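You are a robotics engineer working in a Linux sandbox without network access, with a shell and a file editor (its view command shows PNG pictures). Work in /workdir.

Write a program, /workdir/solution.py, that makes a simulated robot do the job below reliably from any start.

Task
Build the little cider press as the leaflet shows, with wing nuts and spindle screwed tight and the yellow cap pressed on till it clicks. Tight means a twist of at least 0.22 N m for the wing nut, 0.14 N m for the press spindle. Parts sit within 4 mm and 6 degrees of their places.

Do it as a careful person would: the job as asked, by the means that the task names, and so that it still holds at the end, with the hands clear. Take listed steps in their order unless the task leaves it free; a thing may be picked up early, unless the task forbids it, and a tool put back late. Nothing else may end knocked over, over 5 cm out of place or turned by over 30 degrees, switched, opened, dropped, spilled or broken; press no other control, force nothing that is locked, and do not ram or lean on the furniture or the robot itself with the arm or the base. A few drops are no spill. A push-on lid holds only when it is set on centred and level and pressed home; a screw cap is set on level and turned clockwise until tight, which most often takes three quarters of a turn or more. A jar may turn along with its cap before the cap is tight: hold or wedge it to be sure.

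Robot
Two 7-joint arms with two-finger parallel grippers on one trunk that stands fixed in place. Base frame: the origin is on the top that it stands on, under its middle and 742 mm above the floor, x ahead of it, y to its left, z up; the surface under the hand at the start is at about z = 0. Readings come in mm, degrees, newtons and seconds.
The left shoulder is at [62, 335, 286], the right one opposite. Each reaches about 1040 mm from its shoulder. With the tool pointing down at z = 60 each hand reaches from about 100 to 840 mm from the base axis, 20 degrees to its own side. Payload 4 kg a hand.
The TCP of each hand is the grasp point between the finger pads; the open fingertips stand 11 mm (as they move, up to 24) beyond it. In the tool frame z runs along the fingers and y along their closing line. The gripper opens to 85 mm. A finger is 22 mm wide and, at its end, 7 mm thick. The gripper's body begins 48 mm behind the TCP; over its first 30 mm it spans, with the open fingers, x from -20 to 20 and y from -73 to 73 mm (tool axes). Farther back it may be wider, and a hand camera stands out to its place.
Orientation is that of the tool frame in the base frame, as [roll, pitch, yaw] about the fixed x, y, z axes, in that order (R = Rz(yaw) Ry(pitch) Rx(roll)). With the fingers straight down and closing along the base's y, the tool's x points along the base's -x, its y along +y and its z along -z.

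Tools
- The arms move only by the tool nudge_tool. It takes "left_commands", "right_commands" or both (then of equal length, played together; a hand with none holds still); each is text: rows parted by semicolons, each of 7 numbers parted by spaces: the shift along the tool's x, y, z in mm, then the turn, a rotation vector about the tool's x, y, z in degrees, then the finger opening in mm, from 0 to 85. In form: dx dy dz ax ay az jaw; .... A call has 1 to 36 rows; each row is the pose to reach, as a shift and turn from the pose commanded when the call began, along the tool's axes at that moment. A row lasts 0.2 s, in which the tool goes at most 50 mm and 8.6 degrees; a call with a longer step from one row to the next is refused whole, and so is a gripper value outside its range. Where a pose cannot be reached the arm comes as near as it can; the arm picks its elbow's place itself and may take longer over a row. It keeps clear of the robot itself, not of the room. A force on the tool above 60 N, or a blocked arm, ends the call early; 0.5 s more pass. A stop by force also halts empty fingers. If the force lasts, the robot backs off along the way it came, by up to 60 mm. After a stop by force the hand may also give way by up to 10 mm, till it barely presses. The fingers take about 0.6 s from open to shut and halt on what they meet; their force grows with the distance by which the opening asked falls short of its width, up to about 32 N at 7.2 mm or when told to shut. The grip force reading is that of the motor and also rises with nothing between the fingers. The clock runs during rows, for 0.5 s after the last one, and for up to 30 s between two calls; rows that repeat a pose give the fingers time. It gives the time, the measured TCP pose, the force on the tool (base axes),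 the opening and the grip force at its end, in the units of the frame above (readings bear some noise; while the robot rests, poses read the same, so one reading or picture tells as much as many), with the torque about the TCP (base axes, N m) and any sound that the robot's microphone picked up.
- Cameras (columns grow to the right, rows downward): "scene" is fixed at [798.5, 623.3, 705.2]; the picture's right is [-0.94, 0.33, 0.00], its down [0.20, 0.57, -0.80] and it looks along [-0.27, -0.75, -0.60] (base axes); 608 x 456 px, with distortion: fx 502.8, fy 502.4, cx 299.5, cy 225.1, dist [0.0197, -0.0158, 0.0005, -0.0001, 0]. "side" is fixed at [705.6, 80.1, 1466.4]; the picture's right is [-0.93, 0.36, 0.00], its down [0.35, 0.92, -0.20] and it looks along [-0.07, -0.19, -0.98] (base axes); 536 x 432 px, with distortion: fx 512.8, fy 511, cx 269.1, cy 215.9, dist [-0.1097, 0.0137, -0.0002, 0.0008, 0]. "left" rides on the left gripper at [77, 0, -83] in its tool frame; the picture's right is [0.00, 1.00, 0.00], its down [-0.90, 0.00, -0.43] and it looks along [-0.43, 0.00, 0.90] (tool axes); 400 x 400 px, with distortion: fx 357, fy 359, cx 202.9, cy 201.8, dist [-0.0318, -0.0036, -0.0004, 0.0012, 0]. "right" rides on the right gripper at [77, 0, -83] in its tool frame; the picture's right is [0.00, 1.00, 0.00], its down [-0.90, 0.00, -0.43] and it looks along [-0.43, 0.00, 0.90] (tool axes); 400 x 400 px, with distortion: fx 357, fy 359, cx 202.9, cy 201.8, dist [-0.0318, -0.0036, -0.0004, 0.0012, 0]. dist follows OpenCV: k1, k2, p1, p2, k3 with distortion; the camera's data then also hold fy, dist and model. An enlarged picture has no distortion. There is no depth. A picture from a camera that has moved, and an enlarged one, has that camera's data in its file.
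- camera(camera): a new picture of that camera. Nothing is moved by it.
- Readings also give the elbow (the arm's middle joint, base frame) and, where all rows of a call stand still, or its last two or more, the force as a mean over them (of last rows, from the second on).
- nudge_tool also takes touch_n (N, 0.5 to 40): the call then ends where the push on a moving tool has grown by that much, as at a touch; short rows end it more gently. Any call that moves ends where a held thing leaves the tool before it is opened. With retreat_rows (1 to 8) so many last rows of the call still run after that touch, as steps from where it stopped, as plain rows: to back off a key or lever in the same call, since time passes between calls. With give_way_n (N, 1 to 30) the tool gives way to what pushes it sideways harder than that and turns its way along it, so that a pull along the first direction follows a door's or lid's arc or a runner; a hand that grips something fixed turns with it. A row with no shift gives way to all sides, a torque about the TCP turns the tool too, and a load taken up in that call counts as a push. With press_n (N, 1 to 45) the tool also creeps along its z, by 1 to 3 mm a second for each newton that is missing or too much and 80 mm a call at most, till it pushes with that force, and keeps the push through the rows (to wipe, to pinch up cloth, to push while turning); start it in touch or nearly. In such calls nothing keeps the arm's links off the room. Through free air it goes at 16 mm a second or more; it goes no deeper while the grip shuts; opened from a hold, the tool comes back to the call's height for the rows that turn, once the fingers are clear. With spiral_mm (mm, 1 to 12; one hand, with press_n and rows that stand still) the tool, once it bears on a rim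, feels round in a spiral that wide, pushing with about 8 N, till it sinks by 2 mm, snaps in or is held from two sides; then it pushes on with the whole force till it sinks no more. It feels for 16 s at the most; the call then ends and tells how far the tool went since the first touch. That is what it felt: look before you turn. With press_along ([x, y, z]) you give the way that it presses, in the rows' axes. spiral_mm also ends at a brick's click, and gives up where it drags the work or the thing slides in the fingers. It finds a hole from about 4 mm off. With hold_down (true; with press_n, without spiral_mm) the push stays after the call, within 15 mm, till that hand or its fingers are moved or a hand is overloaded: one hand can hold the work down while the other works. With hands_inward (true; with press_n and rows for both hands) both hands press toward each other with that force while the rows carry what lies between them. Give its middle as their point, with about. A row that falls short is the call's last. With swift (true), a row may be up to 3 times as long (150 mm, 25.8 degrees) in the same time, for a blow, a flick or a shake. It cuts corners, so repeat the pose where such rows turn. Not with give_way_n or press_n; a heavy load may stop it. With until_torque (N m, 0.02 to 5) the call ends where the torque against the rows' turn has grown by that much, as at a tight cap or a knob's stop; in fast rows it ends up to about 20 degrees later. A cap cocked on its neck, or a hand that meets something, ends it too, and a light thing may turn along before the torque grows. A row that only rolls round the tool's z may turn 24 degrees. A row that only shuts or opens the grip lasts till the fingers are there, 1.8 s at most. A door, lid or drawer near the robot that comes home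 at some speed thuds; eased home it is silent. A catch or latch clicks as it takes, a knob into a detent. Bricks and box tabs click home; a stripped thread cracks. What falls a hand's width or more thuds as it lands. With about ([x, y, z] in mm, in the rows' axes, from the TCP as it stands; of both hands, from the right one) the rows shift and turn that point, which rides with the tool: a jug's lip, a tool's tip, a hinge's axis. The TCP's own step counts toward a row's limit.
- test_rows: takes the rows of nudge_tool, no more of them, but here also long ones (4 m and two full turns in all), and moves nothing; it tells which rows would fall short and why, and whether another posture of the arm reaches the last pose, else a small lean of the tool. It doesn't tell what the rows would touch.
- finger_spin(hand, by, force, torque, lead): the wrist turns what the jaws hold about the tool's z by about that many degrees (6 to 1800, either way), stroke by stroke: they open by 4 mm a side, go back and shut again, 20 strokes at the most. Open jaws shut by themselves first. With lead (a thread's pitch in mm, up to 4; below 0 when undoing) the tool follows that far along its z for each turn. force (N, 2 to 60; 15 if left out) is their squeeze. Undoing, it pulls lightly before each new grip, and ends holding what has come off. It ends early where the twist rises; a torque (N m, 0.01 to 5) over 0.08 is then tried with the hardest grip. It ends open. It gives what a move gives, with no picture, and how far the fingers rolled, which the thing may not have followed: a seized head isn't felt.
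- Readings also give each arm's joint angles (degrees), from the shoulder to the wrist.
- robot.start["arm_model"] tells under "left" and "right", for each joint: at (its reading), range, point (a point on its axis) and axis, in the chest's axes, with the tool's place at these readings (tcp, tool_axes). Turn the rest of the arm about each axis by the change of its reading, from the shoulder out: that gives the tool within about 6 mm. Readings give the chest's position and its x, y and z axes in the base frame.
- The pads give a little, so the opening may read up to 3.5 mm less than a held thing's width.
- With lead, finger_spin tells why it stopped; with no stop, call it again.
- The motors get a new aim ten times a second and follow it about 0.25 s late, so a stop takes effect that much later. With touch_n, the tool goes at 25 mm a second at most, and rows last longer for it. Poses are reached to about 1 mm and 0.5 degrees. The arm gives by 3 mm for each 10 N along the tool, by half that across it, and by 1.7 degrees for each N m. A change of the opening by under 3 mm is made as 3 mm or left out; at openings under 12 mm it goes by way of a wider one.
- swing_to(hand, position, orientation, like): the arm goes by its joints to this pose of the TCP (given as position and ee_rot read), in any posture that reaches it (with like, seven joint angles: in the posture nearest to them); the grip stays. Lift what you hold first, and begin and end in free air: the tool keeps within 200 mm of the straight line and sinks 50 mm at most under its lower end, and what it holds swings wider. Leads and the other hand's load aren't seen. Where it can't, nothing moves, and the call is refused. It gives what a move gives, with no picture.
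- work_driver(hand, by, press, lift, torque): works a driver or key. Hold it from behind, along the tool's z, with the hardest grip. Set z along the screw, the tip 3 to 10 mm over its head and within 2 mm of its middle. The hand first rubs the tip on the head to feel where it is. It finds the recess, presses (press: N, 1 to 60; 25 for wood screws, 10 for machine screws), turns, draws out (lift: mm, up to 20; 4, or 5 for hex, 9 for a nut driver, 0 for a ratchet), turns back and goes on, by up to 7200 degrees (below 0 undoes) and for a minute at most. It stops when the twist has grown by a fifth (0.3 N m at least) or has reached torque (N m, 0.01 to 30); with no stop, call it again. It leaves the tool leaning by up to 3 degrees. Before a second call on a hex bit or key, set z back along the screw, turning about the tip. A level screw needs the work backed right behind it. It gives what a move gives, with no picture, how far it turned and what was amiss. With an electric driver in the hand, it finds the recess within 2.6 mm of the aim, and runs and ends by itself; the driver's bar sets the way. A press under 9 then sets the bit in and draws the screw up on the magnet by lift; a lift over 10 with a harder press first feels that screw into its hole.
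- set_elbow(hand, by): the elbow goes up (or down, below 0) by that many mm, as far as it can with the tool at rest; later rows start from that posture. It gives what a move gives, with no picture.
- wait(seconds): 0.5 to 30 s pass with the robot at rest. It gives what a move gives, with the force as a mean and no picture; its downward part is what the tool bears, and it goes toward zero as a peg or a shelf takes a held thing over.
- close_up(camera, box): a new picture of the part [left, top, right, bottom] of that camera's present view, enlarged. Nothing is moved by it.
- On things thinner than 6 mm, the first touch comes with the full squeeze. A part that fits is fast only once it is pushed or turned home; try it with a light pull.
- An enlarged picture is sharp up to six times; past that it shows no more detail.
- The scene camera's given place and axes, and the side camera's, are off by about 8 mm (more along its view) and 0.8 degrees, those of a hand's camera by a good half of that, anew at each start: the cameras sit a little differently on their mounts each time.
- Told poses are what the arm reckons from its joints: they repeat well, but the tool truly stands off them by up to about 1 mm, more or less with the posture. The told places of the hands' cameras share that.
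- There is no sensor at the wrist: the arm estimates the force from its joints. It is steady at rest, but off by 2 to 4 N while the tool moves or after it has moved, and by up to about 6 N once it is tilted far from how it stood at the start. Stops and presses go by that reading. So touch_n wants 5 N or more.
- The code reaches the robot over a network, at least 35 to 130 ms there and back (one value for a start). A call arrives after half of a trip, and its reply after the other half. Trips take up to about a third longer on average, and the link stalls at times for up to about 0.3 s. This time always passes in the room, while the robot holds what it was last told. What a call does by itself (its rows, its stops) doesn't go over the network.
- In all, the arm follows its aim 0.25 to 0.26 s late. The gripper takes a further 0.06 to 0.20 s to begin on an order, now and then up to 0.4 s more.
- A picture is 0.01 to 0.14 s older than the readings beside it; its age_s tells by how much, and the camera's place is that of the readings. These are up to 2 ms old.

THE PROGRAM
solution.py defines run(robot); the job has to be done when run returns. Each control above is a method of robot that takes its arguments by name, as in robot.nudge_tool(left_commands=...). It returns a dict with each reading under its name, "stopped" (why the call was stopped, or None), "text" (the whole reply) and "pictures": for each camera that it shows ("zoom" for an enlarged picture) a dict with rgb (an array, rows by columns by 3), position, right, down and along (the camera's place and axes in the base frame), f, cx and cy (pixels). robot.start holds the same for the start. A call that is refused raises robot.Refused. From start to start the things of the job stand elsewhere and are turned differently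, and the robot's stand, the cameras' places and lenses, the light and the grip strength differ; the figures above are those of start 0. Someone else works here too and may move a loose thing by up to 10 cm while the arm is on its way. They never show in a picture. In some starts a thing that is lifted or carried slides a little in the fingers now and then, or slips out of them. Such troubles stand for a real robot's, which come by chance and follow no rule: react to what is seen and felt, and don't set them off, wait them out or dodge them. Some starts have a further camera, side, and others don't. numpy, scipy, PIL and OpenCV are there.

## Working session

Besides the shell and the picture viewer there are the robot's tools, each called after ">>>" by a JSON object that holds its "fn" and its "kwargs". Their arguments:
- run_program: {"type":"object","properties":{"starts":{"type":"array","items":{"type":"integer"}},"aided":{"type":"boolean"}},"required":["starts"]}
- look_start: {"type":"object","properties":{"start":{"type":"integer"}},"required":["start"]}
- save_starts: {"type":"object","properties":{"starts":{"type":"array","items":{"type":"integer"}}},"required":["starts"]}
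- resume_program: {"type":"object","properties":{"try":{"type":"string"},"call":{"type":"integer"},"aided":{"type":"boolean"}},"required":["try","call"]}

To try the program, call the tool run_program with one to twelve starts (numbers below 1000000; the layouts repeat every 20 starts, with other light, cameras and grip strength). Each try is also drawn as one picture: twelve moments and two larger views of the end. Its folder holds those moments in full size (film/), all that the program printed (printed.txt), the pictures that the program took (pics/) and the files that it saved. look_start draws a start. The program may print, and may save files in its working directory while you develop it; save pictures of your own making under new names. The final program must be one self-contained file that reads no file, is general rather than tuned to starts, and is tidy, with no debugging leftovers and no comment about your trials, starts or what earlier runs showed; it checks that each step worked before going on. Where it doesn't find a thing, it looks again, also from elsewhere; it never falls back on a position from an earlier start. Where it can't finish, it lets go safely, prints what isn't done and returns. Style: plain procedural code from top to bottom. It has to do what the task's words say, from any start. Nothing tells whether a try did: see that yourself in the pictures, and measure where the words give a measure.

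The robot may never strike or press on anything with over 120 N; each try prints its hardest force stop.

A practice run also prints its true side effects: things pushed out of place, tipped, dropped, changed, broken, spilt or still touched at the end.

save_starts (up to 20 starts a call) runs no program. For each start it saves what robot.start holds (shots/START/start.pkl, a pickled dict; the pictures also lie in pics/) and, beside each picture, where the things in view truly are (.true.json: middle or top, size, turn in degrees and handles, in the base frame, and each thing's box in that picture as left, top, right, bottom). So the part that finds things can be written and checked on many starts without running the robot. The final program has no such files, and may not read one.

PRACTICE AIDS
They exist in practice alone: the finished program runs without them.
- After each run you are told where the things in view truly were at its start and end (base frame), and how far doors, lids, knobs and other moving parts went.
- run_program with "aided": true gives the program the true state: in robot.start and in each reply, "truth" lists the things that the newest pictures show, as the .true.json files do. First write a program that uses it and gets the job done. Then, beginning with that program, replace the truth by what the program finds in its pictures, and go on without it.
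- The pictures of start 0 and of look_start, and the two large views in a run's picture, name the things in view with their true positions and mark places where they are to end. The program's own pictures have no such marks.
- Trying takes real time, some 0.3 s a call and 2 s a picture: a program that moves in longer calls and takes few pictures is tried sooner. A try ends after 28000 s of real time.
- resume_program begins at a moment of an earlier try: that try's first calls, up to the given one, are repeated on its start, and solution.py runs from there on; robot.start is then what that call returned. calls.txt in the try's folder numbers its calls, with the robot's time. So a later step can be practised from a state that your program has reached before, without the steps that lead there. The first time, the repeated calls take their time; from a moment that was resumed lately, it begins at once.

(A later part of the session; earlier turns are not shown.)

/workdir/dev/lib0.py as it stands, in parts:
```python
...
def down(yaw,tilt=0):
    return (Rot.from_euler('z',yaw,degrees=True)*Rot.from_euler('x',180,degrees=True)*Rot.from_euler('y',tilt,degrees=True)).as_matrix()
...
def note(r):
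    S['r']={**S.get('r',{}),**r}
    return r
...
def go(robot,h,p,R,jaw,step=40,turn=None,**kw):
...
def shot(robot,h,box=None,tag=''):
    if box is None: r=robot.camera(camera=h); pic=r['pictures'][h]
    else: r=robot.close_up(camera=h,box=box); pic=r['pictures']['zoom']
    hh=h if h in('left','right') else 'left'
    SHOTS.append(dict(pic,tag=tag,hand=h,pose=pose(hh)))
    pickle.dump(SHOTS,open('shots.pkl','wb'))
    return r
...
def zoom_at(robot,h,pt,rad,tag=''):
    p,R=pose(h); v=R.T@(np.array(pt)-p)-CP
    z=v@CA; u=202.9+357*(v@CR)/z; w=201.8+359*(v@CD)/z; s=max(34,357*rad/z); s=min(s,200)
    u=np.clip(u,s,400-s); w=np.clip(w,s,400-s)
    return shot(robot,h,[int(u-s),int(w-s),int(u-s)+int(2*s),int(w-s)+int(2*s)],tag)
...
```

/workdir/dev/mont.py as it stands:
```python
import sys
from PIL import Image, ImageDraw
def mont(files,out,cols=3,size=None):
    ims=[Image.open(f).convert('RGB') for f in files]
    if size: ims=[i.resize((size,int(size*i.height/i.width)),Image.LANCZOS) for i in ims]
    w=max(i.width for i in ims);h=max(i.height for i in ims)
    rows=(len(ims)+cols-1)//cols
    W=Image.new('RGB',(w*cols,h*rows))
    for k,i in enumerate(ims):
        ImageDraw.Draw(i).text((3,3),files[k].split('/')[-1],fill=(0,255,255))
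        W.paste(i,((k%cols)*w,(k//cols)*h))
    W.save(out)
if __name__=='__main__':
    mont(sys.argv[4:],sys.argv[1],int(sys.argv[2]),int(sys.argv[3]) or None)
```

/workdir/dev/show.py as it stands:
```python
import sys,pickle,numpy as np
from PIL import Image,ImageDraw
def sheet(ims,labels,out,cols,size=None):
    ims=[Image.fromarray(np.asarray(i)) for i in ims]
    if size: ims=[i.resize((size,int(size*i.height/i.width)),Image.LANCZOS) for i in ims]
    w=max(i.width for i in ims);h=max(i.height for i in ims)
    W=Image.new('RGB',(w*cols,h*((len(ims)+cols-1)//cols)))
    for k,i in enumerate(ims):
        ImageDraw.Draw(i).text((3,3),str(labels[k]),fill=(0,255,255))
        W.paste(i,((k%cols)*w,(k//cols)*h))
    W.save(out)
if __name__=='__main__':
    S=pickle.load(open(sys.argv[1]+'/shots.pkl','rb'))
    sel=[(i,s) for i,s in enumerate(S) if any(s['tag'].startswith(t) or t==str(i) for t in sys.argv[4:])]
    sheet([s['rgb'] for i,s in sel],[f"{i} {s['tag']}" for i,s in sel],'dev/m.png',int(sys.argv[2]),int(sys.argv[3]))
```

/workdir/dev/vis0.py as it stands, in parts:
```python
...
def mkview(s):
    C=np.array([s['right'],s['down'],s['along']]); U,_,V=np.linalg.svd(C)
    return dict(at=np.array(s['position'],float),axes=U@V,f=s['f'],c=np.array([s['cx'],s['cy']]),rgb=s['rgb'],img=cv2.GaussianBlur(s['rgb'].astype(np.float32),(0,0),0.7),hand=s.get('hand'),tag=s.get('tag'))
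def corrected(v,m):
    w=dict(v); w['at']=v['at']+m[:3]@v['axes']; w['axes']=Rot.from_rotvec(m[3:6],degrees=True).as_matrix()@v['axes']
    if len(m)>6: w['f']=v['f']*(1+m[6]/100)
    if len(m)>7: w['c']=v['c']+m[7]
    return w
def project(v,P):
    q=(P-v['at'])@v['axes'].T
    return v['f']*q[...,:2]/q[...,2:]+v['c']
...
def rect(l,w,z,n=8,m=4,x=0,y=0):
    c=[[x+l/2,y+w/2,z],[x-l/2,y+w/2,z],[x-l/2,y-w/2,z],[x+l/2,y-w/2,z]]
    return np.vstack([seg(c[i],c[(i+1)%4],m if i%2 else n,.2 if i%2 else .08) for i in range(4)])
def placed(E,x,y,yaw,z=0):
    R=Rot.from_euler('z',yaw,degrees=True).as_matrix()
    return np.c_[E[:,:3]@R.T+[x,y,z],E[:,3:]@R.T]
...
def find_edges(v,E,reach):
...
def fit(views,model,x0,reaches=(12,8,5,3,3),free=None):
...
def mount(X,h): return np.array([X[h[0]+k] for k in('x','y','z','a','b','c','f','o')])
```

```bash
cd /workdir
cat > dev/f3.py <<'E'
import sys; sys.path.insert(0,'dev')
from vis0 import *; from show import sheet
S=[mkview(s) for s in pickle.load(open('runs/004_start0/shots.pkl','rb'))]
S5=[mkview(s) for s in pickle.load(open('runs/005_start0/shots.pkl','rb'))]
X=pickle.load(open('dev/X.pkl','rb'))
def model(X,v):
    w=corrected(v,mount(X,v['hand']));E=[]
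    B=[rect(X['L'],X['w'],X['zf'],8,1,0,k*X['pit']) for k in range(-2,3)]
    E.append(placed(np.vstack(B),X['bx'],X['by'],X['byaw']))
    return w,np.vstack(E)
def coarse(X,v):
    w,E=model(X,v);g=v['img'];gx=cv2.Sobel(g,-1,1,0);gy=cv2.Sobel(g,-1,0,1)
    uv=project(w,E[:,:3]);t=project(w,E[:,:3]+.1*E[:,3:])-uv;t/=np.linalg.norm(t,axis=1)[:,None]
    best=[]
    for du in range(-25,26):
        for dv in range(-25,26):
            q=np.clip(np.round(uv+[du,dv]).astype(int),0,399)
            best.append((np.minimum(np.linalg.norm(gx[q[:,1],q[:,0]]*-t[:,1:]+gy[q[:,1],q[:,0]]*t[:,:1],axis=1),100).mean(),du,dv))
    return max(best)[1:]
for h in('right','left'):
    V=[v for v in S5+S if v['tag'][:4]=='base' and v['hand']==h]
    c=h[0];fr=[c+k for k in 'xyzabc']+['bx','by','byaw','zf']
    sh=[coarse(X,v) for v in V];print(sh)
    tg=[project(model(X,v)[0],model(X,v)[1][:,:3])+s for v,s in zip(V,sh)]
    def r(z):
        Y=dict(X);Y.update(zip(fr,z))
        return np.r_[np.concatenate([(project(model(Y,v)[0],model(Y,v)[1][:,:3])-t)[::10].ravel() for v,t in zip(V,tg)]),z[:3]/4,z[3:6]/.4]
    X.update(zip(fr,least_squares(r,[X[k] for k in fr],loss='soft_l1').x))
    X=fit(V,model,X,(3,2,2,2),fr)
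    X2=fit(V,model,X,(2,2),fr+['L','pit','w'])
    X2=fit(V,model,X,(2,2),fr+[c+'f',c+'o'])
    for v in V:
        w,E=model(X,v);q,n,ok=find_edges(w,E,2);d=((q-project(w,E[:,:3]))*n).sum(1)
        print(v['tag'],(np.linalg.lstsq(n[ok],d[ok],rcond=None)[0]*np.linalg.norm(w['at']-[455,-145,60])/w['f']).round(2),end='; ')
    print()
    pickle.dump(X,open(f'dev/X{c}.pkl','wb'))
E
python3 dev/f3.py; python3 dev/show.py runs/005_start0 4 0 post spindle nut180 cap180 plate180 handle180 
```

```text
[(2, -1), (3, 4), (5, -2), (4, 2), (2, -3), (-1, 1), (3, 4), (2, -1), (2, 0), (1, 1), (0, 0), (0, 1), (1, 1), (2, 0)]
median px 0.31 1229 {'rx': 7.35, 'ry': -1.1, 'rz': -4.23, 'ra': -0.75, 'rb': 1.03, 'rc': -1.15, 'bx': 454.81, 'by': -146.09, 'byaw': 88.55, 'zf': 58.39}
median px 0.29 1228 {'rx': 6.86, 'ry': -1.2, 'rz': 2.12, 'ra': -0.73, 'rb': 0.98, 'rc': -0.82, 'bx': 454.79, 'by': -146.1, 'byaw': 88.88, 'zf': 58.46, 'L': 78.45, 'pit': 14.73, 'w': 2.42}
median px 0.28 1232 {'rx': 4.99, 'ry': -3.43, 'rz': -3.11, 'ra': -0.72, 'rb': 0.99, 'rc': -0.9, 'bx': 454.81, 'by': -146.08, 'byaw': 88.83, 'zf': 58.38, 'rf': -0.23, 'ro': -5.06}
base180_0 [-0.03 -0.66]; base180_24 [0.23 0.01]; base225_0 [-0.38 -0.47]; base270_20 [ 0.01 -0.79]; base270_-10 [ 0.43 -0.61]; base320_0 [-0.16  0.11]; base360_22 [-0.   -0.02]; base360_-16 [-1.02  0.1 ]; base180 [ 0.4  -0.12]; base240 [-0.09  0.08]; base300 [ 0.09 -0.46]; base360 [0.03 0.19]; base420 [0.36 0.5 ]; base470 [0.44 0.26]; 
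[(-11, -15), (-6, -14), (-4, -7), (-12, -3), (-11, -1), (25, -10), (-25, -16), (-24, -16)]
median px 0.21 726 {'lx': 3.92, 'ly': 7.13, 'lz': 4.99, 'la': -0.18, 'lb': -0.05, 'lc': -0.46, 'bx': 455.25, 'by': -145.2, 'byaw': 89.5, 'zf': 57.68}
median px 0.21 726 {'lx': 4.26, 'ly': 7.43, 'lz': 9.37, 'la': -0.24, 'lb': 0.02, 'lc': -0.98, 'bx': 455.3, 'by': -145.21, 'byaw': 88.96, 'zf': 57.53, 'L': 78.98, 'pit': 14.82, 'w': 2.42}
median px 0.21 728 {'lx': 3.75, 'ly': 6.96, 'lz': 5.09, 'la': -0.19, 'lb': -0.04, 'lc': -0.44, 'bx': 455.25, 'by': -145.2, 'byaw': 89.52, 'zf': 57.67, 'lf': -0.02, 'lo': -0.56}
base180_0 [ 0.18 -0.28]; base180_24 [-0.06  0.11]; base225_0 [-0.07 -0.01]; base270_20 [-0.08 -0.15]; base270_-10 [0.28 0.06]; base320_0 [-0.02  0.06]; base360_22 [ 0.14 -0.03]; base360_-16 [-0.08  0.02]; 
```

View /workdir/dev/m.png

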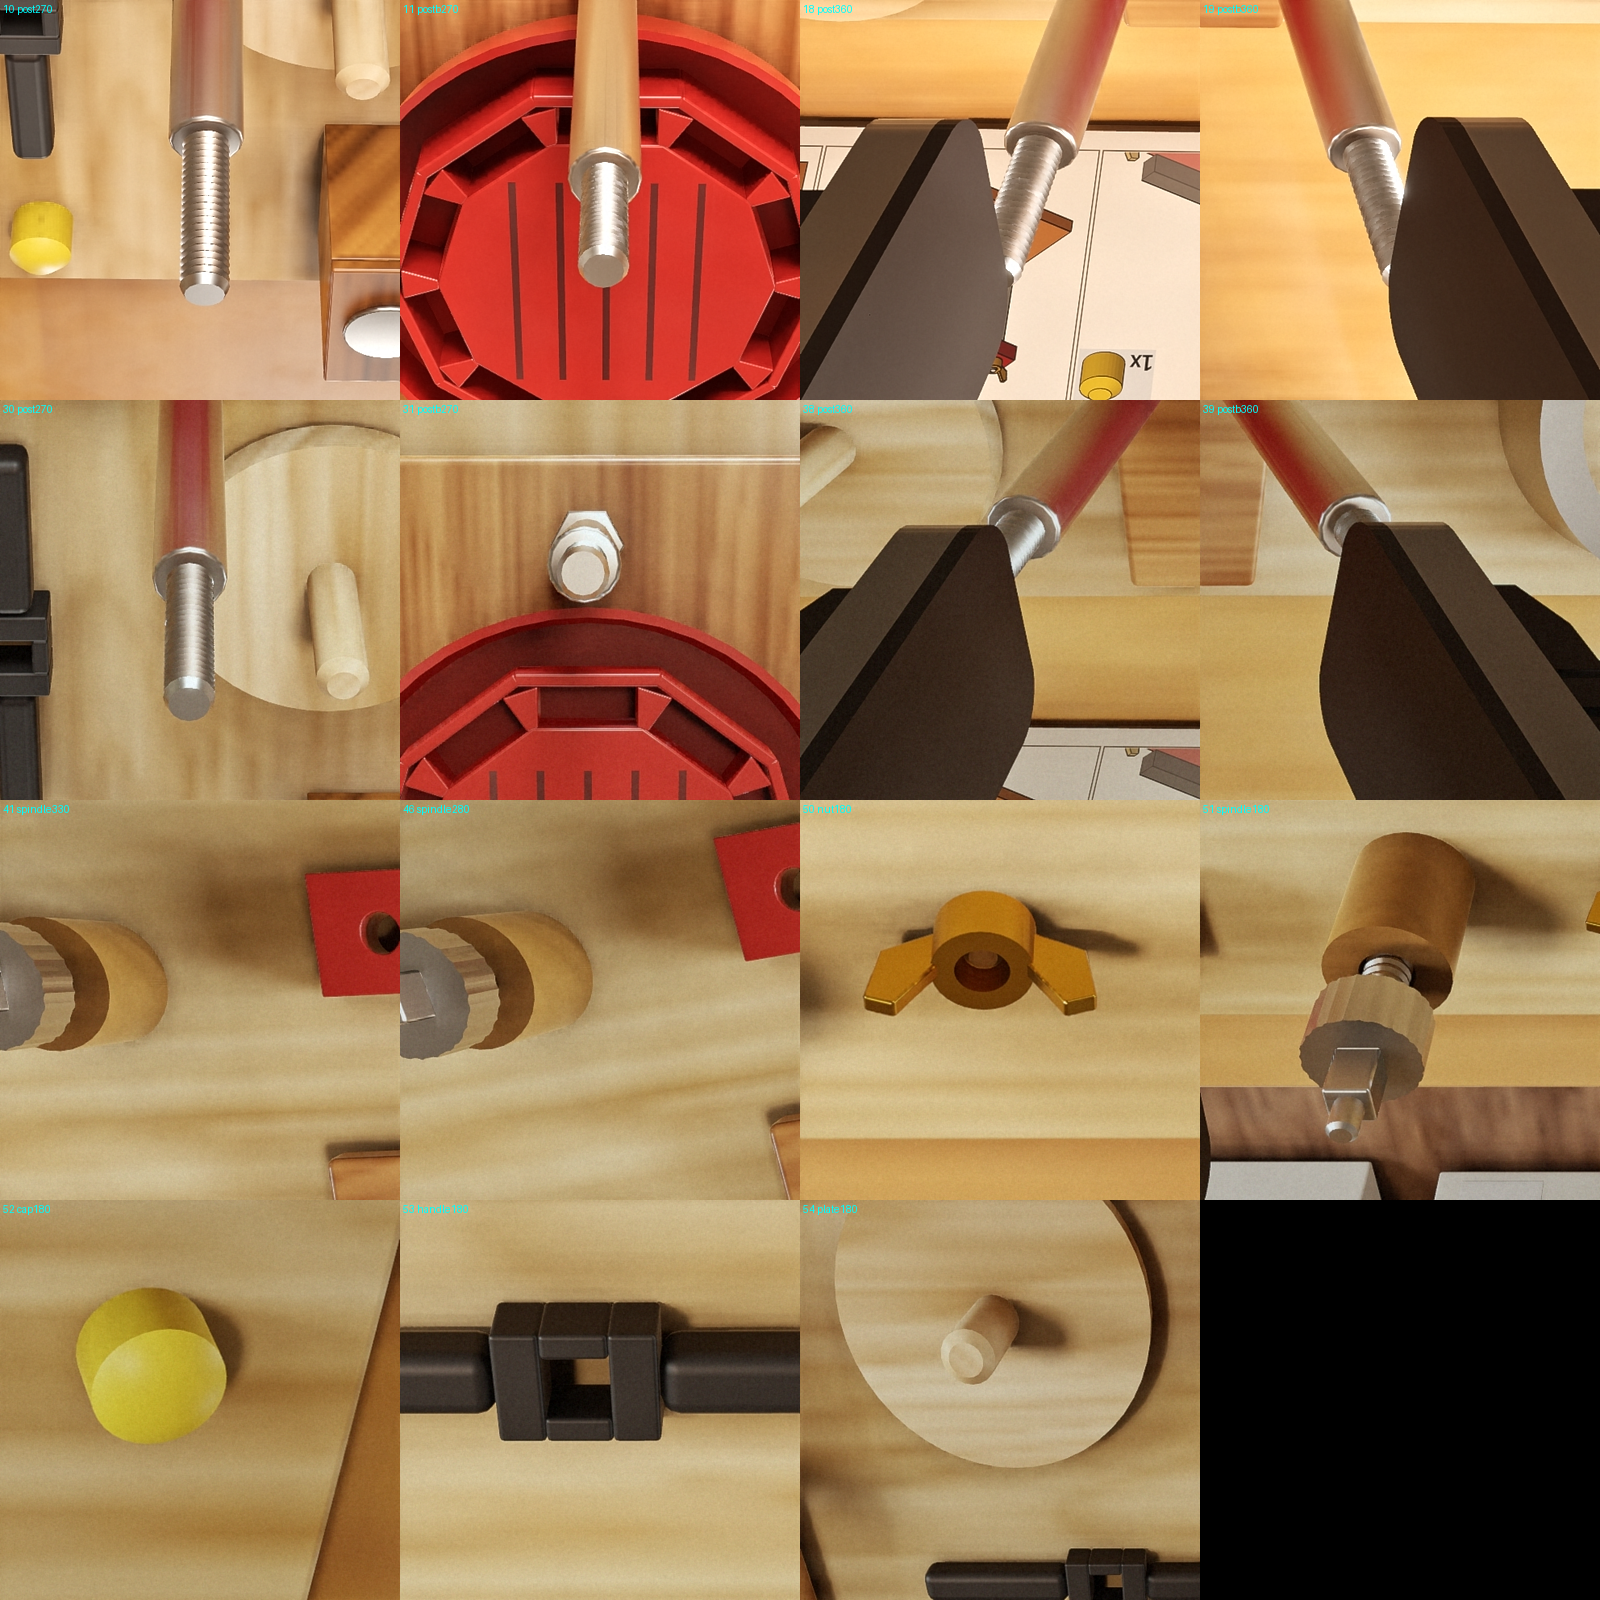

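```bash
cd /workdir; cat > dev/f4.py <<'E'
import sys; sys.path.insert(0,'dev')
from vis0 import *; from show import sheet
S=[mkview(s) for s in pickle.load(open('runs/004_start0/shots.pkl','rb'))]
S5=[mkview(s) for s in pickle.load(open('runs/005_start0/shots.pkl','rb'))]
Xs={}
def model(X,v):
    w=corrected(v,mount(X,v['hand']));E=[]
    B=[rect(80,2.45,X['zf'],8,1,0,k*15) for k in range(-2,3)]
    E.append(placed(np.vstack(B),X['bx'],X['by'],90))
    return w,np.vstack(E)
for h in('right','left'):
    c=h[0];X=pickle.load(open(f'dev/X{c}.pkl','rb'));X['zf']=58
    V=[v for v in S5+S if v['tag'][:4]=='base' and v['hand']==h]
    X=fit(V,model,X,(4,3,2,2,2),[c+k for k in 'xyzabc']+['bx','by'])
    Xs[h]=mount(X,h)
pickle.dump(Xs,open('dev/mounts0.pkl','wb'))
E
python3 dev/f4.py
cat > dev/g.py <<'E'
import sys; sys.path.insert(0,'dev')
from vis0 import *; from show import sheet
M=pickle.load(open('dev/mounts0.pkl','rb'))
def load(r): return [corrected(mkview(s),M[s['hand']]) if s['hand'] in M else mkview(s) for s in pickle.load(open(f'runs/{r}/shots.pkl','rb'))]
S=load('004_start0');S5=load('005_start0')
def tri(*obs):
    r=least_squares(lambda p:np.concatenate([project(v,p)-uv for v,uv in obs]),[500,0,50.]);return r.x.round(1),abs(r.fun).max().round(1)
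def ortho(v,cx,cy,z,half,n=600,grid=10):
    g=np.linspace(-half,half,n);P=np.stack(np.broadcast_arrays(cx+g[:,None],cy+g[None,:],z),-1);uv=project(v,P).astype(np.float32)
    im=cv2.remap(v['rgb'],uv[...,0],uv[...,1],cv2.INTER_CUBIC)
    for a in np.arange(-(half//grid),half//grid+1)*grid:
        for b in np.arange(-(half//grid),half//grid+1)*grid:
            cv2.circle(im,(int(round((b+half)/2/half*(n-1))),int(round((a+half)/2/half*(n-1)))),1,(0,255,255),-1)
    return im
E
cat > dev/f5.py <<'E'
from g import *
print('stud top +',tri((S5[10],(204,294)),(S5[30],(189,307)),(S[13],(381,103))))
print('stud top +',tri((S5[10],(204,294)),(S5[30],(189,307))))
print('stud top -',tri((S5[11],(203,271)),(S5[31],(185,175))))
print('shoulder +',tri((S5[10],(206,138)),(S5[30],(190,175)),(S5[38],(224,128)),(S[4],(180,339))))
print('spindle top',tri((S[26],(142,299)),(S[31],(171,238)),(S[36],(242,269)),(S[41],(220,317)),(S5[51],(142,334))))
print('head top',tri((S[26],(163,243)),(S[31],(180,208)),(S[36],(218,224)),(S[41],(206,257)),(S5[51],(162,260))))
print('holder top',tri((S[26],(190,170)),(S5[51],(187,165)),(S[31],(193,170))))
print('nut top',tri((S[25],(184,170)),(S[30],(180,169)),(S[35],(180,164)),(S[40],(183,165)),(S5[50],(183,170))))
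print('cap top',tri((S[28],(165,169)),(S[33],(196,174)),(S[38],(205,194)),(S[43],(179,204)),(S5[52],(159,186))))
print('stem top',tri((S[45],(196,251)),(S[48],(210,238)),(S[51],(194,216)),(S5[54],(166,161))))
print('plate top',tri((S[45],(192,162)),(S[48],(189,165)),(S[51],(193,166))))
print('disc',tri((S[46],(177,215)),(S[49],(169,236)),(S[52],(197,244))))
print('hoop',tri((S[15],(202,212)),(S[16],(200,211)),(S[17],(201,211)),(S[18],(201,211))))
sheet([ortho(S[2],455,-146+55,58,30,600,5),ortho(S[9],455,-146+55,58,30,600,5),ortho(S5[31],455,-145-55,58,30,600,5)],'abc','dev/m.png',3)
E
cd /workdir; PYTHONPATH=dev python3 dev/f5.py
```

```text
median px 0.39 1230 {'rx': 6.52, 'ry': -1.51, 'rz': -4.29, 'ra': -0.72, 'rb': 0.92, 'rc': 0.23, 'bx': 454.77, 'by': -146.09}
median px 0.21 726 {'lx': 3.3, 'ly': 5.93, 'lz': 4.32, 'la': 0.01, 'lb': -0.15, 'lc': 0.02, 'bx': 455.2, 'by': -145.17}Traceback (most recent call last):
  File "/workdir/dev/f5.py", line 1, in <module>
    from g import *
  File "/workdir/dev/g.py", line 2, in <module>
    from vis0 import *; from show import sheet
    ^^^^^^^^^^^^^^^^^^
  File "/workdir/dev/vis0.py", line 1, in <module>
    import numpy as np, cv2, pickle
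ModuleNotFoundError: No module named 'cv2'
```

View /workdir/dev/m.png

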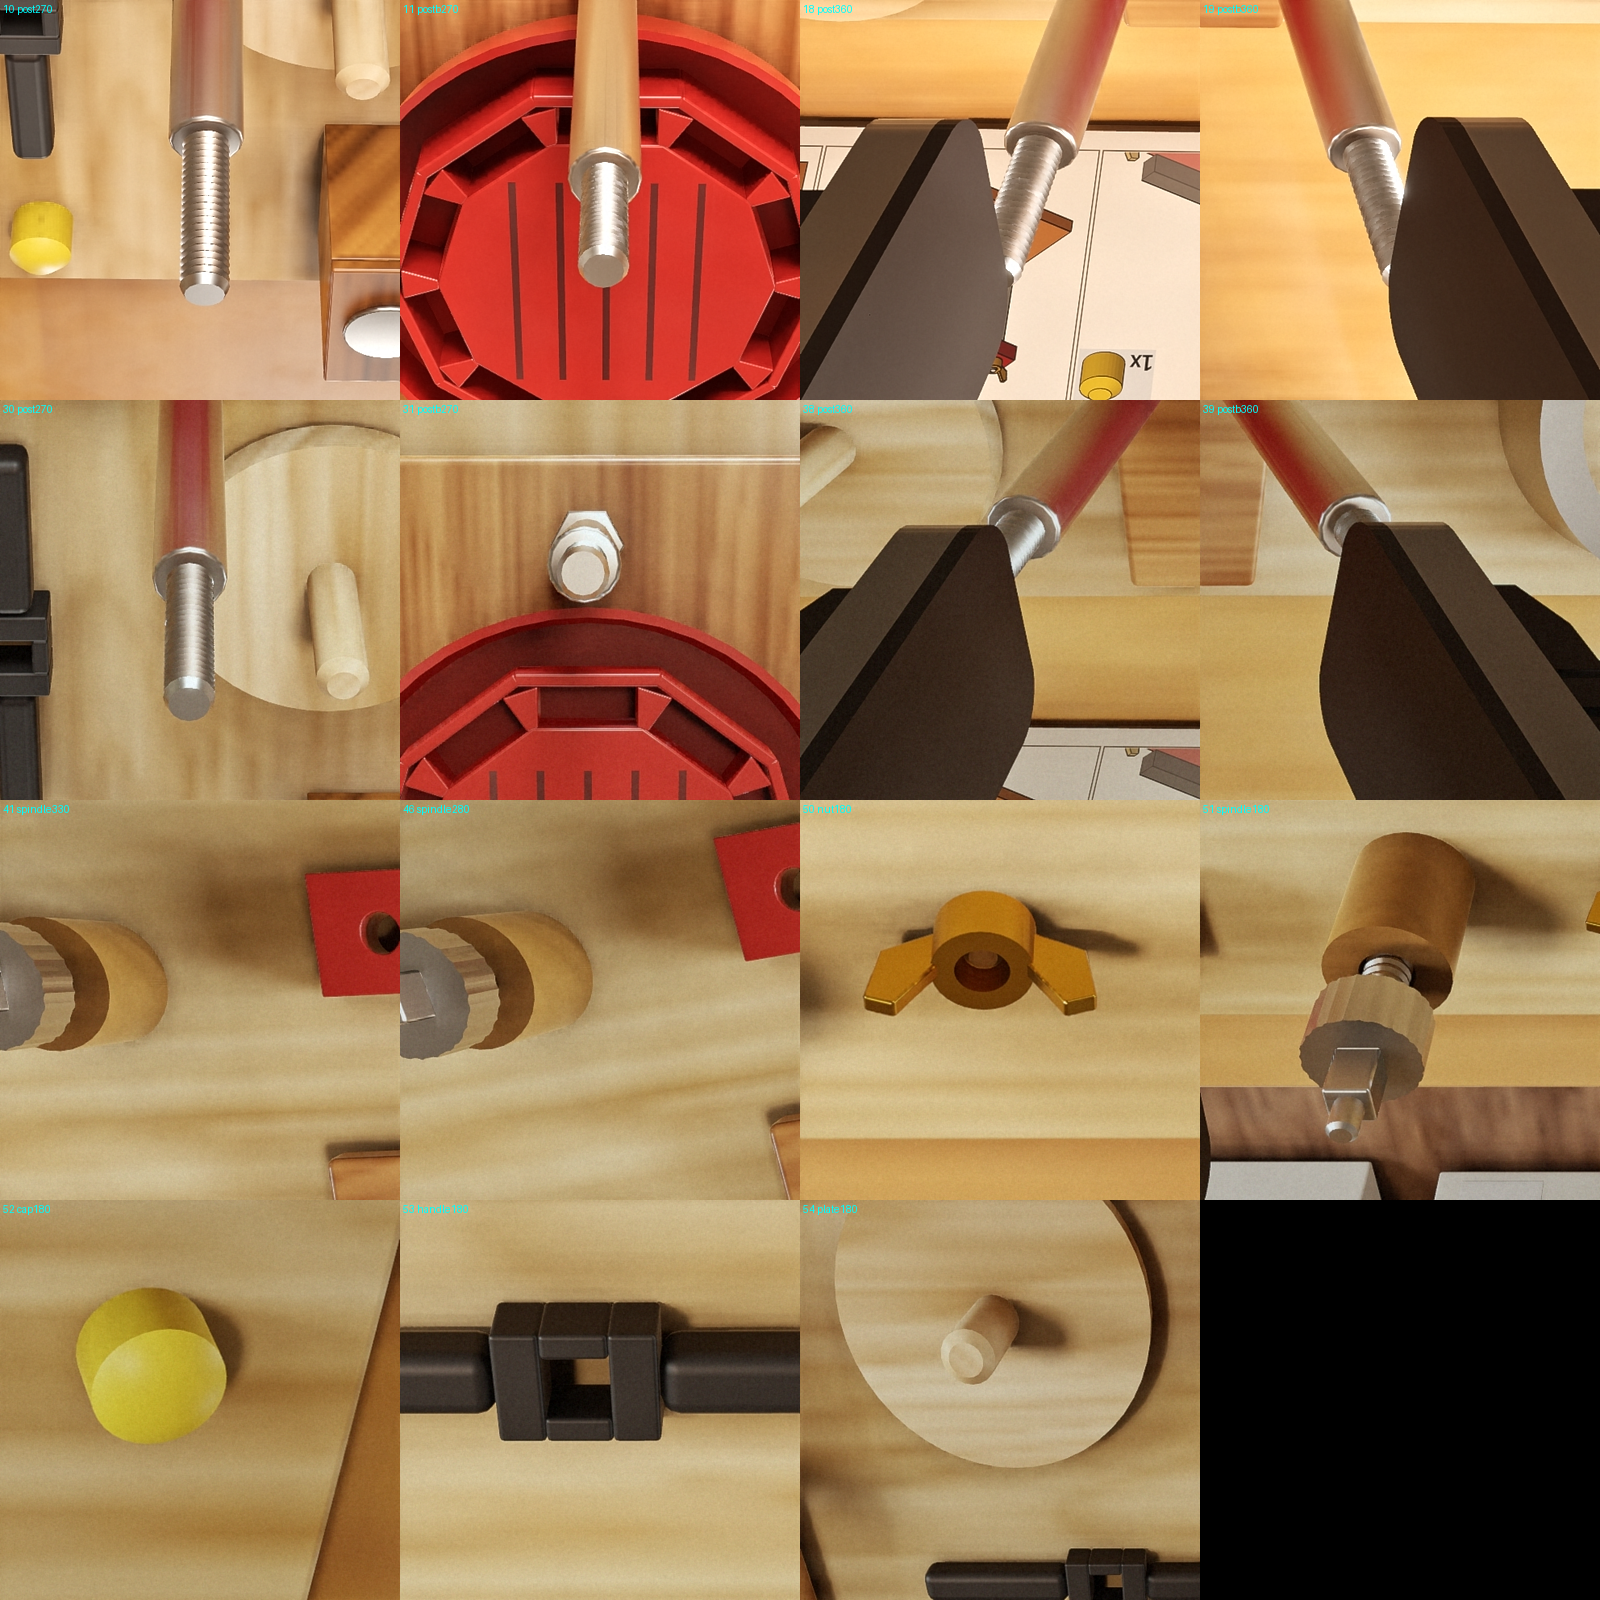

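```bash
cd /workdir; echo $PYTHONPATH; python3 dev/f5.py
```

```text
stud top + (array([455.2, -38.2, 204.8]), np.float64(6.2))
stud top + (array([454.9, -32.3, 200. ]), np.float64(1.2))
stud top - (array([ 453.8, -252.1,  202.2]), np.float64(2.2))
shoulder + (array([454.5, -36.6, 167.9]), np.float64(4.6))
spindle top (array([605.6,  55.1, 107.7]), np.float64(3.6))
head top (array([605.5,  54.7,  84.3]), np.float64(4.1))
holder top (array([605.2,  54.3,  48.8]), np.float64(2.5))
nut top (array([605.6, 129.9,  23.9]), np.float64(3.2))
cap top (array([515.4, 244.7,  25.9]), np.float64(3.0))
stem top (array([410.6,  85. ,  71. ]), np.float64(2.4))
plate top (array([409.7,  83.2,  19.4]), np.float64(1.1))
disc (array([395.4, 219.4,  68. ]), np.float64(0.6))
hoop (array([ 430.1, -436.2,   22.5]), np.float64(1.8))
```

```bash
cd /workdir; cat > dev/e4.py <<'E'
def run(robot):
    note(robot.start)
    go(robot,'left',[543,300,340],down(180),85)
    B=np.array([455,-145,58.])
    go(robot,'right',[490,-250,300],down(180),85)
    print(robot.test_rows(right_commands='-300 0 0 0 0 0 85; -300 0 0 0 0 90 85'))
    for h,yaws in(('right',(270,330,390,450)),('left',(220,280,340,400))):
        for k,yaw in enumerate(yaws):
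            R=down(yaw)
            go(robot,h,[*(B[:2]+R[:2,1]*(-1)**k*60),260],R,85)
            zoom_at(robot,h,B,60,f'basef{yaw}')
            zoom_at(robot,h,B+[0,108,130],35,f'post{yaw}')
            zoom_at(robot,h,B+[0,-108,130],35,f'postb{yaw}')
        go(robot,h,[*B[:2],260],R,85)
        for k,yaw in enumerate(yaws[::-1]):
            R=down(yaw)
            go(robot,h,[*B[:2],170],R,85)
            zoom_at(robot,h,B,75,f'basen{yaw}')
        go(robot,h,[*B[:2],270],R,85)
        if h=='right':
            for yaw in (270,360,450):
                R=down(yaw)
                go(robot,h,[430,-435,270],R,85) if yaw==270 else 0
                go(robot,h,[430,-435,170],R,85)
                zoom_at(robot,h,[430,-435,25],90,f'hoop{yaw}')
            go(robot,h,[430,-435,270],down(360),85)
            for yaw in (360,270,180):
                go(robot,h,[593,-400,200],down(yaw),85)
                zoom_at(robot,h,[559,-392,100],35,f'stave{yaw}')
                zoom_at(robot,h,[593,-392,40],70,f'rack{yaw}')
            go(robot,'right',[480,-450,330],down(300),85)
            go(robot,'left',[500,0,300],down(180),85)
    go(robot,h,[530,0,270],down(270),85)
    for yaw in (180,270,360):
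        go(robot,h,[560,100,170],down(yaw),85) if yaw>180 else (go(robot,h,[560,100,270],down(yaw),85),go(robot,h,[560,100,170],down(yaw),85))
        zoom_at(robot,'left',[605,55,75],40,f'spindle{yaw}')
        zoom_at(robot,'left',[605,130,25],26,f'nut{yaw}')
        zoom_at(robot,'left',[515,115,20],30,f'handle{yaw}')
    for w in (85,30,0):
        go(robot,h,[560,200,170],down(340),w); go(robot,h,[560,200,170],down(340),w);go(robot,h,[560,200,170],down(340),w)
        zoom_at(robot,'left',[515,245,20],20,f'cap{w}')
        shot(robot,h,[0,0,400,400],f'fingers{w}')
        sc=robot.start['pictures']['scene'];v=np.array([560,200,230])-sc['position'];z=v@sc['along'];u=sc['cx']+sc['f']*(v@sc['right'])/z;t=sc['cy']+sc['f']*(v@sc['down'])/z
        shot(robot,'scene',[int(u-120),int(t-90),int(u+120),int(t+90)],f'grip{w}')
E
cat dev/lib0.py dev/e4.py > solution.py
```

```text
(no output)
```

>>> {"fn": "run_program", "kwargs": {"starts": [0]}}

```text
start 0: the program ran to its end; ended at 96 s after 106 calls; force stops 0; side effects: none; picture: runs/006_start0/film.png
truly, at the start (base frame, mm): oak stave middle [627.0, -530.0, 65.0], turned 90.0 degrees; oak stave middle [627.0, -484.0, 65.0], turned 90.0 degrees; oak stave middle [627.0, -438.0, 65.0], turned 90.0 degrees; oak stave middle [627.0, -392.0, 65.0], turned 90.0 degrees; oak stave middle [627.0, -346.0, 65.0], turned 90.0 degrees; oak stave middle [559.0, -530.0, 65.0], turned 90.0 degrees; oak stave middle [559.0, -484.0, 65.0], turned 90.0 degrees; oak stave middle [559.0, -438.0, 65.0], turned 90.0 degrees; oak stave middle [559.0, -392.0, 65.0], turned 90.0 degrees; oak stave middle [559.0, -346.0, 65.0], turned 90.0 degrees; steel hoop middle [430.0, -435.0, 24.0], turned 90.0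 degrees; pressing plate middle [410.0, 85.0, 41.0], turned 90.0 degrees; pressing block middle [395.0, 220.0, 40.0], turned 90.0 degrees; cross beam middle [615.0, -145.0, 22.0], turned 90.0 degrees; press handle middle [515.0, 115.0, 19.0], turned 90.0 degrees; wing nut middle [605.0, 130.0, 24.0], turned 90.0 degrees
truly, at the end (base frame, mm): oak stave middle [627.0, -530.0, 65.0], turned 90.0 degrees; oak stave middle [627.0, -484.0, 65.0], turned 90.0 degrees; oak stave middle [627.0, -438.0, 65.0], turned 90.0 degrees; oak stave middle [627.0, -392.0, 65.0], turned 90.0 degrees; oak stave middle [627.0, -346.0, 65.0], turned 90.0 degrees; oak stave middle [559.0, -530.0, 65.0], turned 90.0 degrees; oak stave middle [559.0, -484.0, 65.0], turned 90.0 degrees; oak stave middle [559.0, -438.0, 65.0], turned 90.0 degrees; oak stave middle [559.0, -392.0, 65.0], turned 90.0 degrees; oak stave middle [559.0, -346.0, 65.0], turned 90.0 degrees; steel hoop middle [430.0, -435.0, 24.0], turned 90.0 degrees; pressing plate middle [410.0, 85.0, 41.0], turned 90.0 degrees; pressing block middle [395.0, 220.0, 40.0], turned 90.0 degrees; cross beam middle [615.0, -145.0, 22.0], turned 90.0 degrees; press handle middle [515.0, 115.0, 19.0], turned 90.0 degrees; wing nut middle [605.0, 130.0, 24.0], turned 90.0 degrees
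{'stopped': None, 'text': 'right hand would fall short: row 1, 2 (row 1: joint 6, 7 at its end (1 is at the shoulder); short by 82.0 mm and 0.0 degrees; no clear posture reaches the last pose from here; it does with the tool turned by [21.0, -21.0, 0.0] degrees about the base axes)', 'right hand would fall short': 'row 1, 2 (row 1: joint 6, 7 at its end (1 is at the shoulder); short by 82.0 mm and 0.0 degrees; no clear posture reaches the last pose from here; it does with the tool turned by [21.0, -21.0, 0.0] degrees about the base axes)', 'pictures': {}}
```

```bash
cd /workdir; cat > dev/f6.py <<'E'
from vis0 import *; from show import sheet
S6=[mkview(s) for s in pickle.load(open('runs/006_start0/shots.pkl','rb'))]
S5=[mkview(s) for s in pickle.load(open('runs/005_start0/shots.pkl','rb'))]
def model(X,v):
    w=corrected(v,mount(X,v['hand']));E=[]
    B=[rect(X['L'],X['w'],X['zf'],8,1,0,k*X['pit']) for k in range(-2,3)]
    E.append(placed(np.vstack(B),X['bx'],X['by'],X['byaw']))
    return w,np.vstack(E)
def coarse(X,v):
    w,E=model(X,v);g=v['img'];gx=cv2.Sobel(g,-1,1,0);gy=cv2.Sobel(g,-1,0,1)
    uv=project(w,E[:,:3]);t=project(w,E[:,:3]+.1*E[:,3:])-uv;t/=np.linalg.norm(t,axis=1)[:,None]
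    best=[]
    for du in range(-18,19):
        for dv in range(-18,19):
            q=np.clip(np.round(uv+[du,dv]).astype(int),0,399)
            best.append((np.minimum(np.linalg.norm(gx[q[:,1],q[:,0]]*-t[:,1:]+gy[q[:,1],q[:,0]]*t[:,:1],axis=1),100).mean(),du,dv))
    return max(best)[1:]
Xs={}
for h in('right','left'):
    c=h[0];X=pickle.load(open(f'dev/X{c}.pkl','rb'));X.update(L=80,pit=15,zf=58,byaw=90)
    X.update(zip([c+k for k in 'xyzabc'],pickle.load(open('dev/mounts0.pkl','rb'))[h]))
    V=[v for v in S6 if v['tag'][:4]=='base' and v['hand']==h]
    fr=[c+k for k in 'xyzabc']+['bx','by','byaw']
    sh=[coarse(X,v) for v in V];print(sh)
    tg=[project(model(X,v)[0],model(X,v)[1][:,:3])+s for v,s in zip(V,sh)]
    def r(z):
        Y=dict(X);Y.update(zip(fr,z))
        return np.r_[np.concatenate([(project(model(Y,v)[0],model(Y,v)[1][:,:3])-t)[::10].ravel() for v,t in zip(V,tg)]),z[:3]/4,z[3:6]/.4]
    X.update(zip(fr,least_squares(r,[X[k] for k in fr],loss='soft_l1').x))
    X=fit(V,model,X,(4,3,2,2,2),fr)
    X2=fit(V,model,X,(2,2),fr+['L','pit','w'])
    X2=fit(V,model,X,(2,2),fr+[c+'o'])
    for v in V:
        w,E=model(X,v);q,n,ok=find_edges(w,E,2);d=((q-project(w,E[:,:3]))*n).sum(1)
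        print(v['tag'],(np.linalg.lstsq(n[ok],d[ok],rcond=None)[0]*np.linalg.norm(w['at']-[455,-145,60])/w['f']).round(2),end='; ')
    print()
    X2=fit(V+[v for v in S5 if v['tag'][:4]=='base' and v['hand']==h],model,X,(4,3,2,2),fr+['zf'])
    Xs[h]=mount(X,h)
pickle.dump(Xs,open('dev/mounts1.pkl','wb'))
E
python3 dev/f6.py; python3 dev/show.py runs/006_start0 3 0 grip fingers
```

```text
[(3, 1), (2, 2), (3, 0), (5, 2), (6, 2), (5, 1), (7, 1), (5, 1)]
median px 0.14 726 {'rx': 1.66, 'ry': -3.01, 'rz': -4.35, 'ra': -0.5, 'rb': 0.25, 'rc': 0.13, 'bx': 455.0, 'by': -146.22, 'byaw': 89.91}
median px 0.13 726 {'rx': 1.66, 'ry': -3.01, 'rz': -4.15, 'ra': -0.5, 'rb': 0.25, 'rc': 0.13, 'bx': 454.97, 'by': -146.14, 'byaw': 89.91, 'L': 80.02, 'pit': 14.98, 'w': 2.48}
median px 0.14 727 {'rx': 1.4, 'ry': -3.29, 'rz': -4.34, 'ra': -0.48, 'rb': 0.23, 'rc': 0.13, 'bx': 454.99, 'by': -146.21, 'byaw': 89.92, 'ro': -0.5}
basef270 [ 0.   -0.03]; basef330 [-0.47  0.22]; basef390 [-0.35 -0.17]; basef450 [0.02 0.15]; basen450 [-0.04 -0.2 ]; basen390 [-0.41 -0.25]; basen330 [ 0.2  -0.02]; basen270 [-0.03 -0.1 ]; 
median px 0.24 1427 {'rx': 1.63, 'ry': -2.71, 'rz': -4.26, 'ra': -0.52, 'rb': 0.24, 'rc': 0.12, 'bx': 454.89, 'by': -146.13, 'byaw': 89.92, 'zf': 58.36}
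[(2, 3), (1, 2), (1, 1), (-1, 0), (2, 0), (1, 1), (1, 2), (2, 1)]
median px 0.19 721 {'lx': 2.06, 'ly': 6.26, 'lz': 4.28, 'la': -0.17, 'lb': -0.32, 'lc': 0.08, 'bx': 455.5, 'by': -144.98, 'byaw': 90.08}
median px 0.18 721 {'lx': 2.03, 'ly': 6.26, 'lz': 4.37, 'la': -0.17, 'lb': -0.32, 'lc': 0.07, 'bx': 455.49, 'by': -144.98, 'byaw': 90.08, 'L': 79.99, 'pit': 14.99, 'w': 2.44}
median px 0.17 722 {'lx': 0.92, 'ly': 5.14, 'lz': 4.27, 'la': -0.08, 'lb': -0.41, 'lc': 0.06, 'bx': 455.49, 'by': -144.99, 'byaw': 90.12, 'lo': -2.14}
basef220 [-0.03 -0.  ]; basef280 [ 0.12 -0.37]; basef340 [-0.04  0.01]; basef400 [-0.02 -0.  ]; basen400 [ 0.01 -0.08]; basen340 [0.15 0.24]; basen280 [-0.2   0.05]; basen220 [-0.   -0.07]; 
median px 0.24 1446 {'lx': 2.37, 'ly': 5.07, 'lz': 4.27, 'la': 0.13, 'lb': -0.28, 'lc': -0.1, 'bx': 455.25, 'by': -145.11, 'byaw': 89.86, 'zf': 57.98}
```

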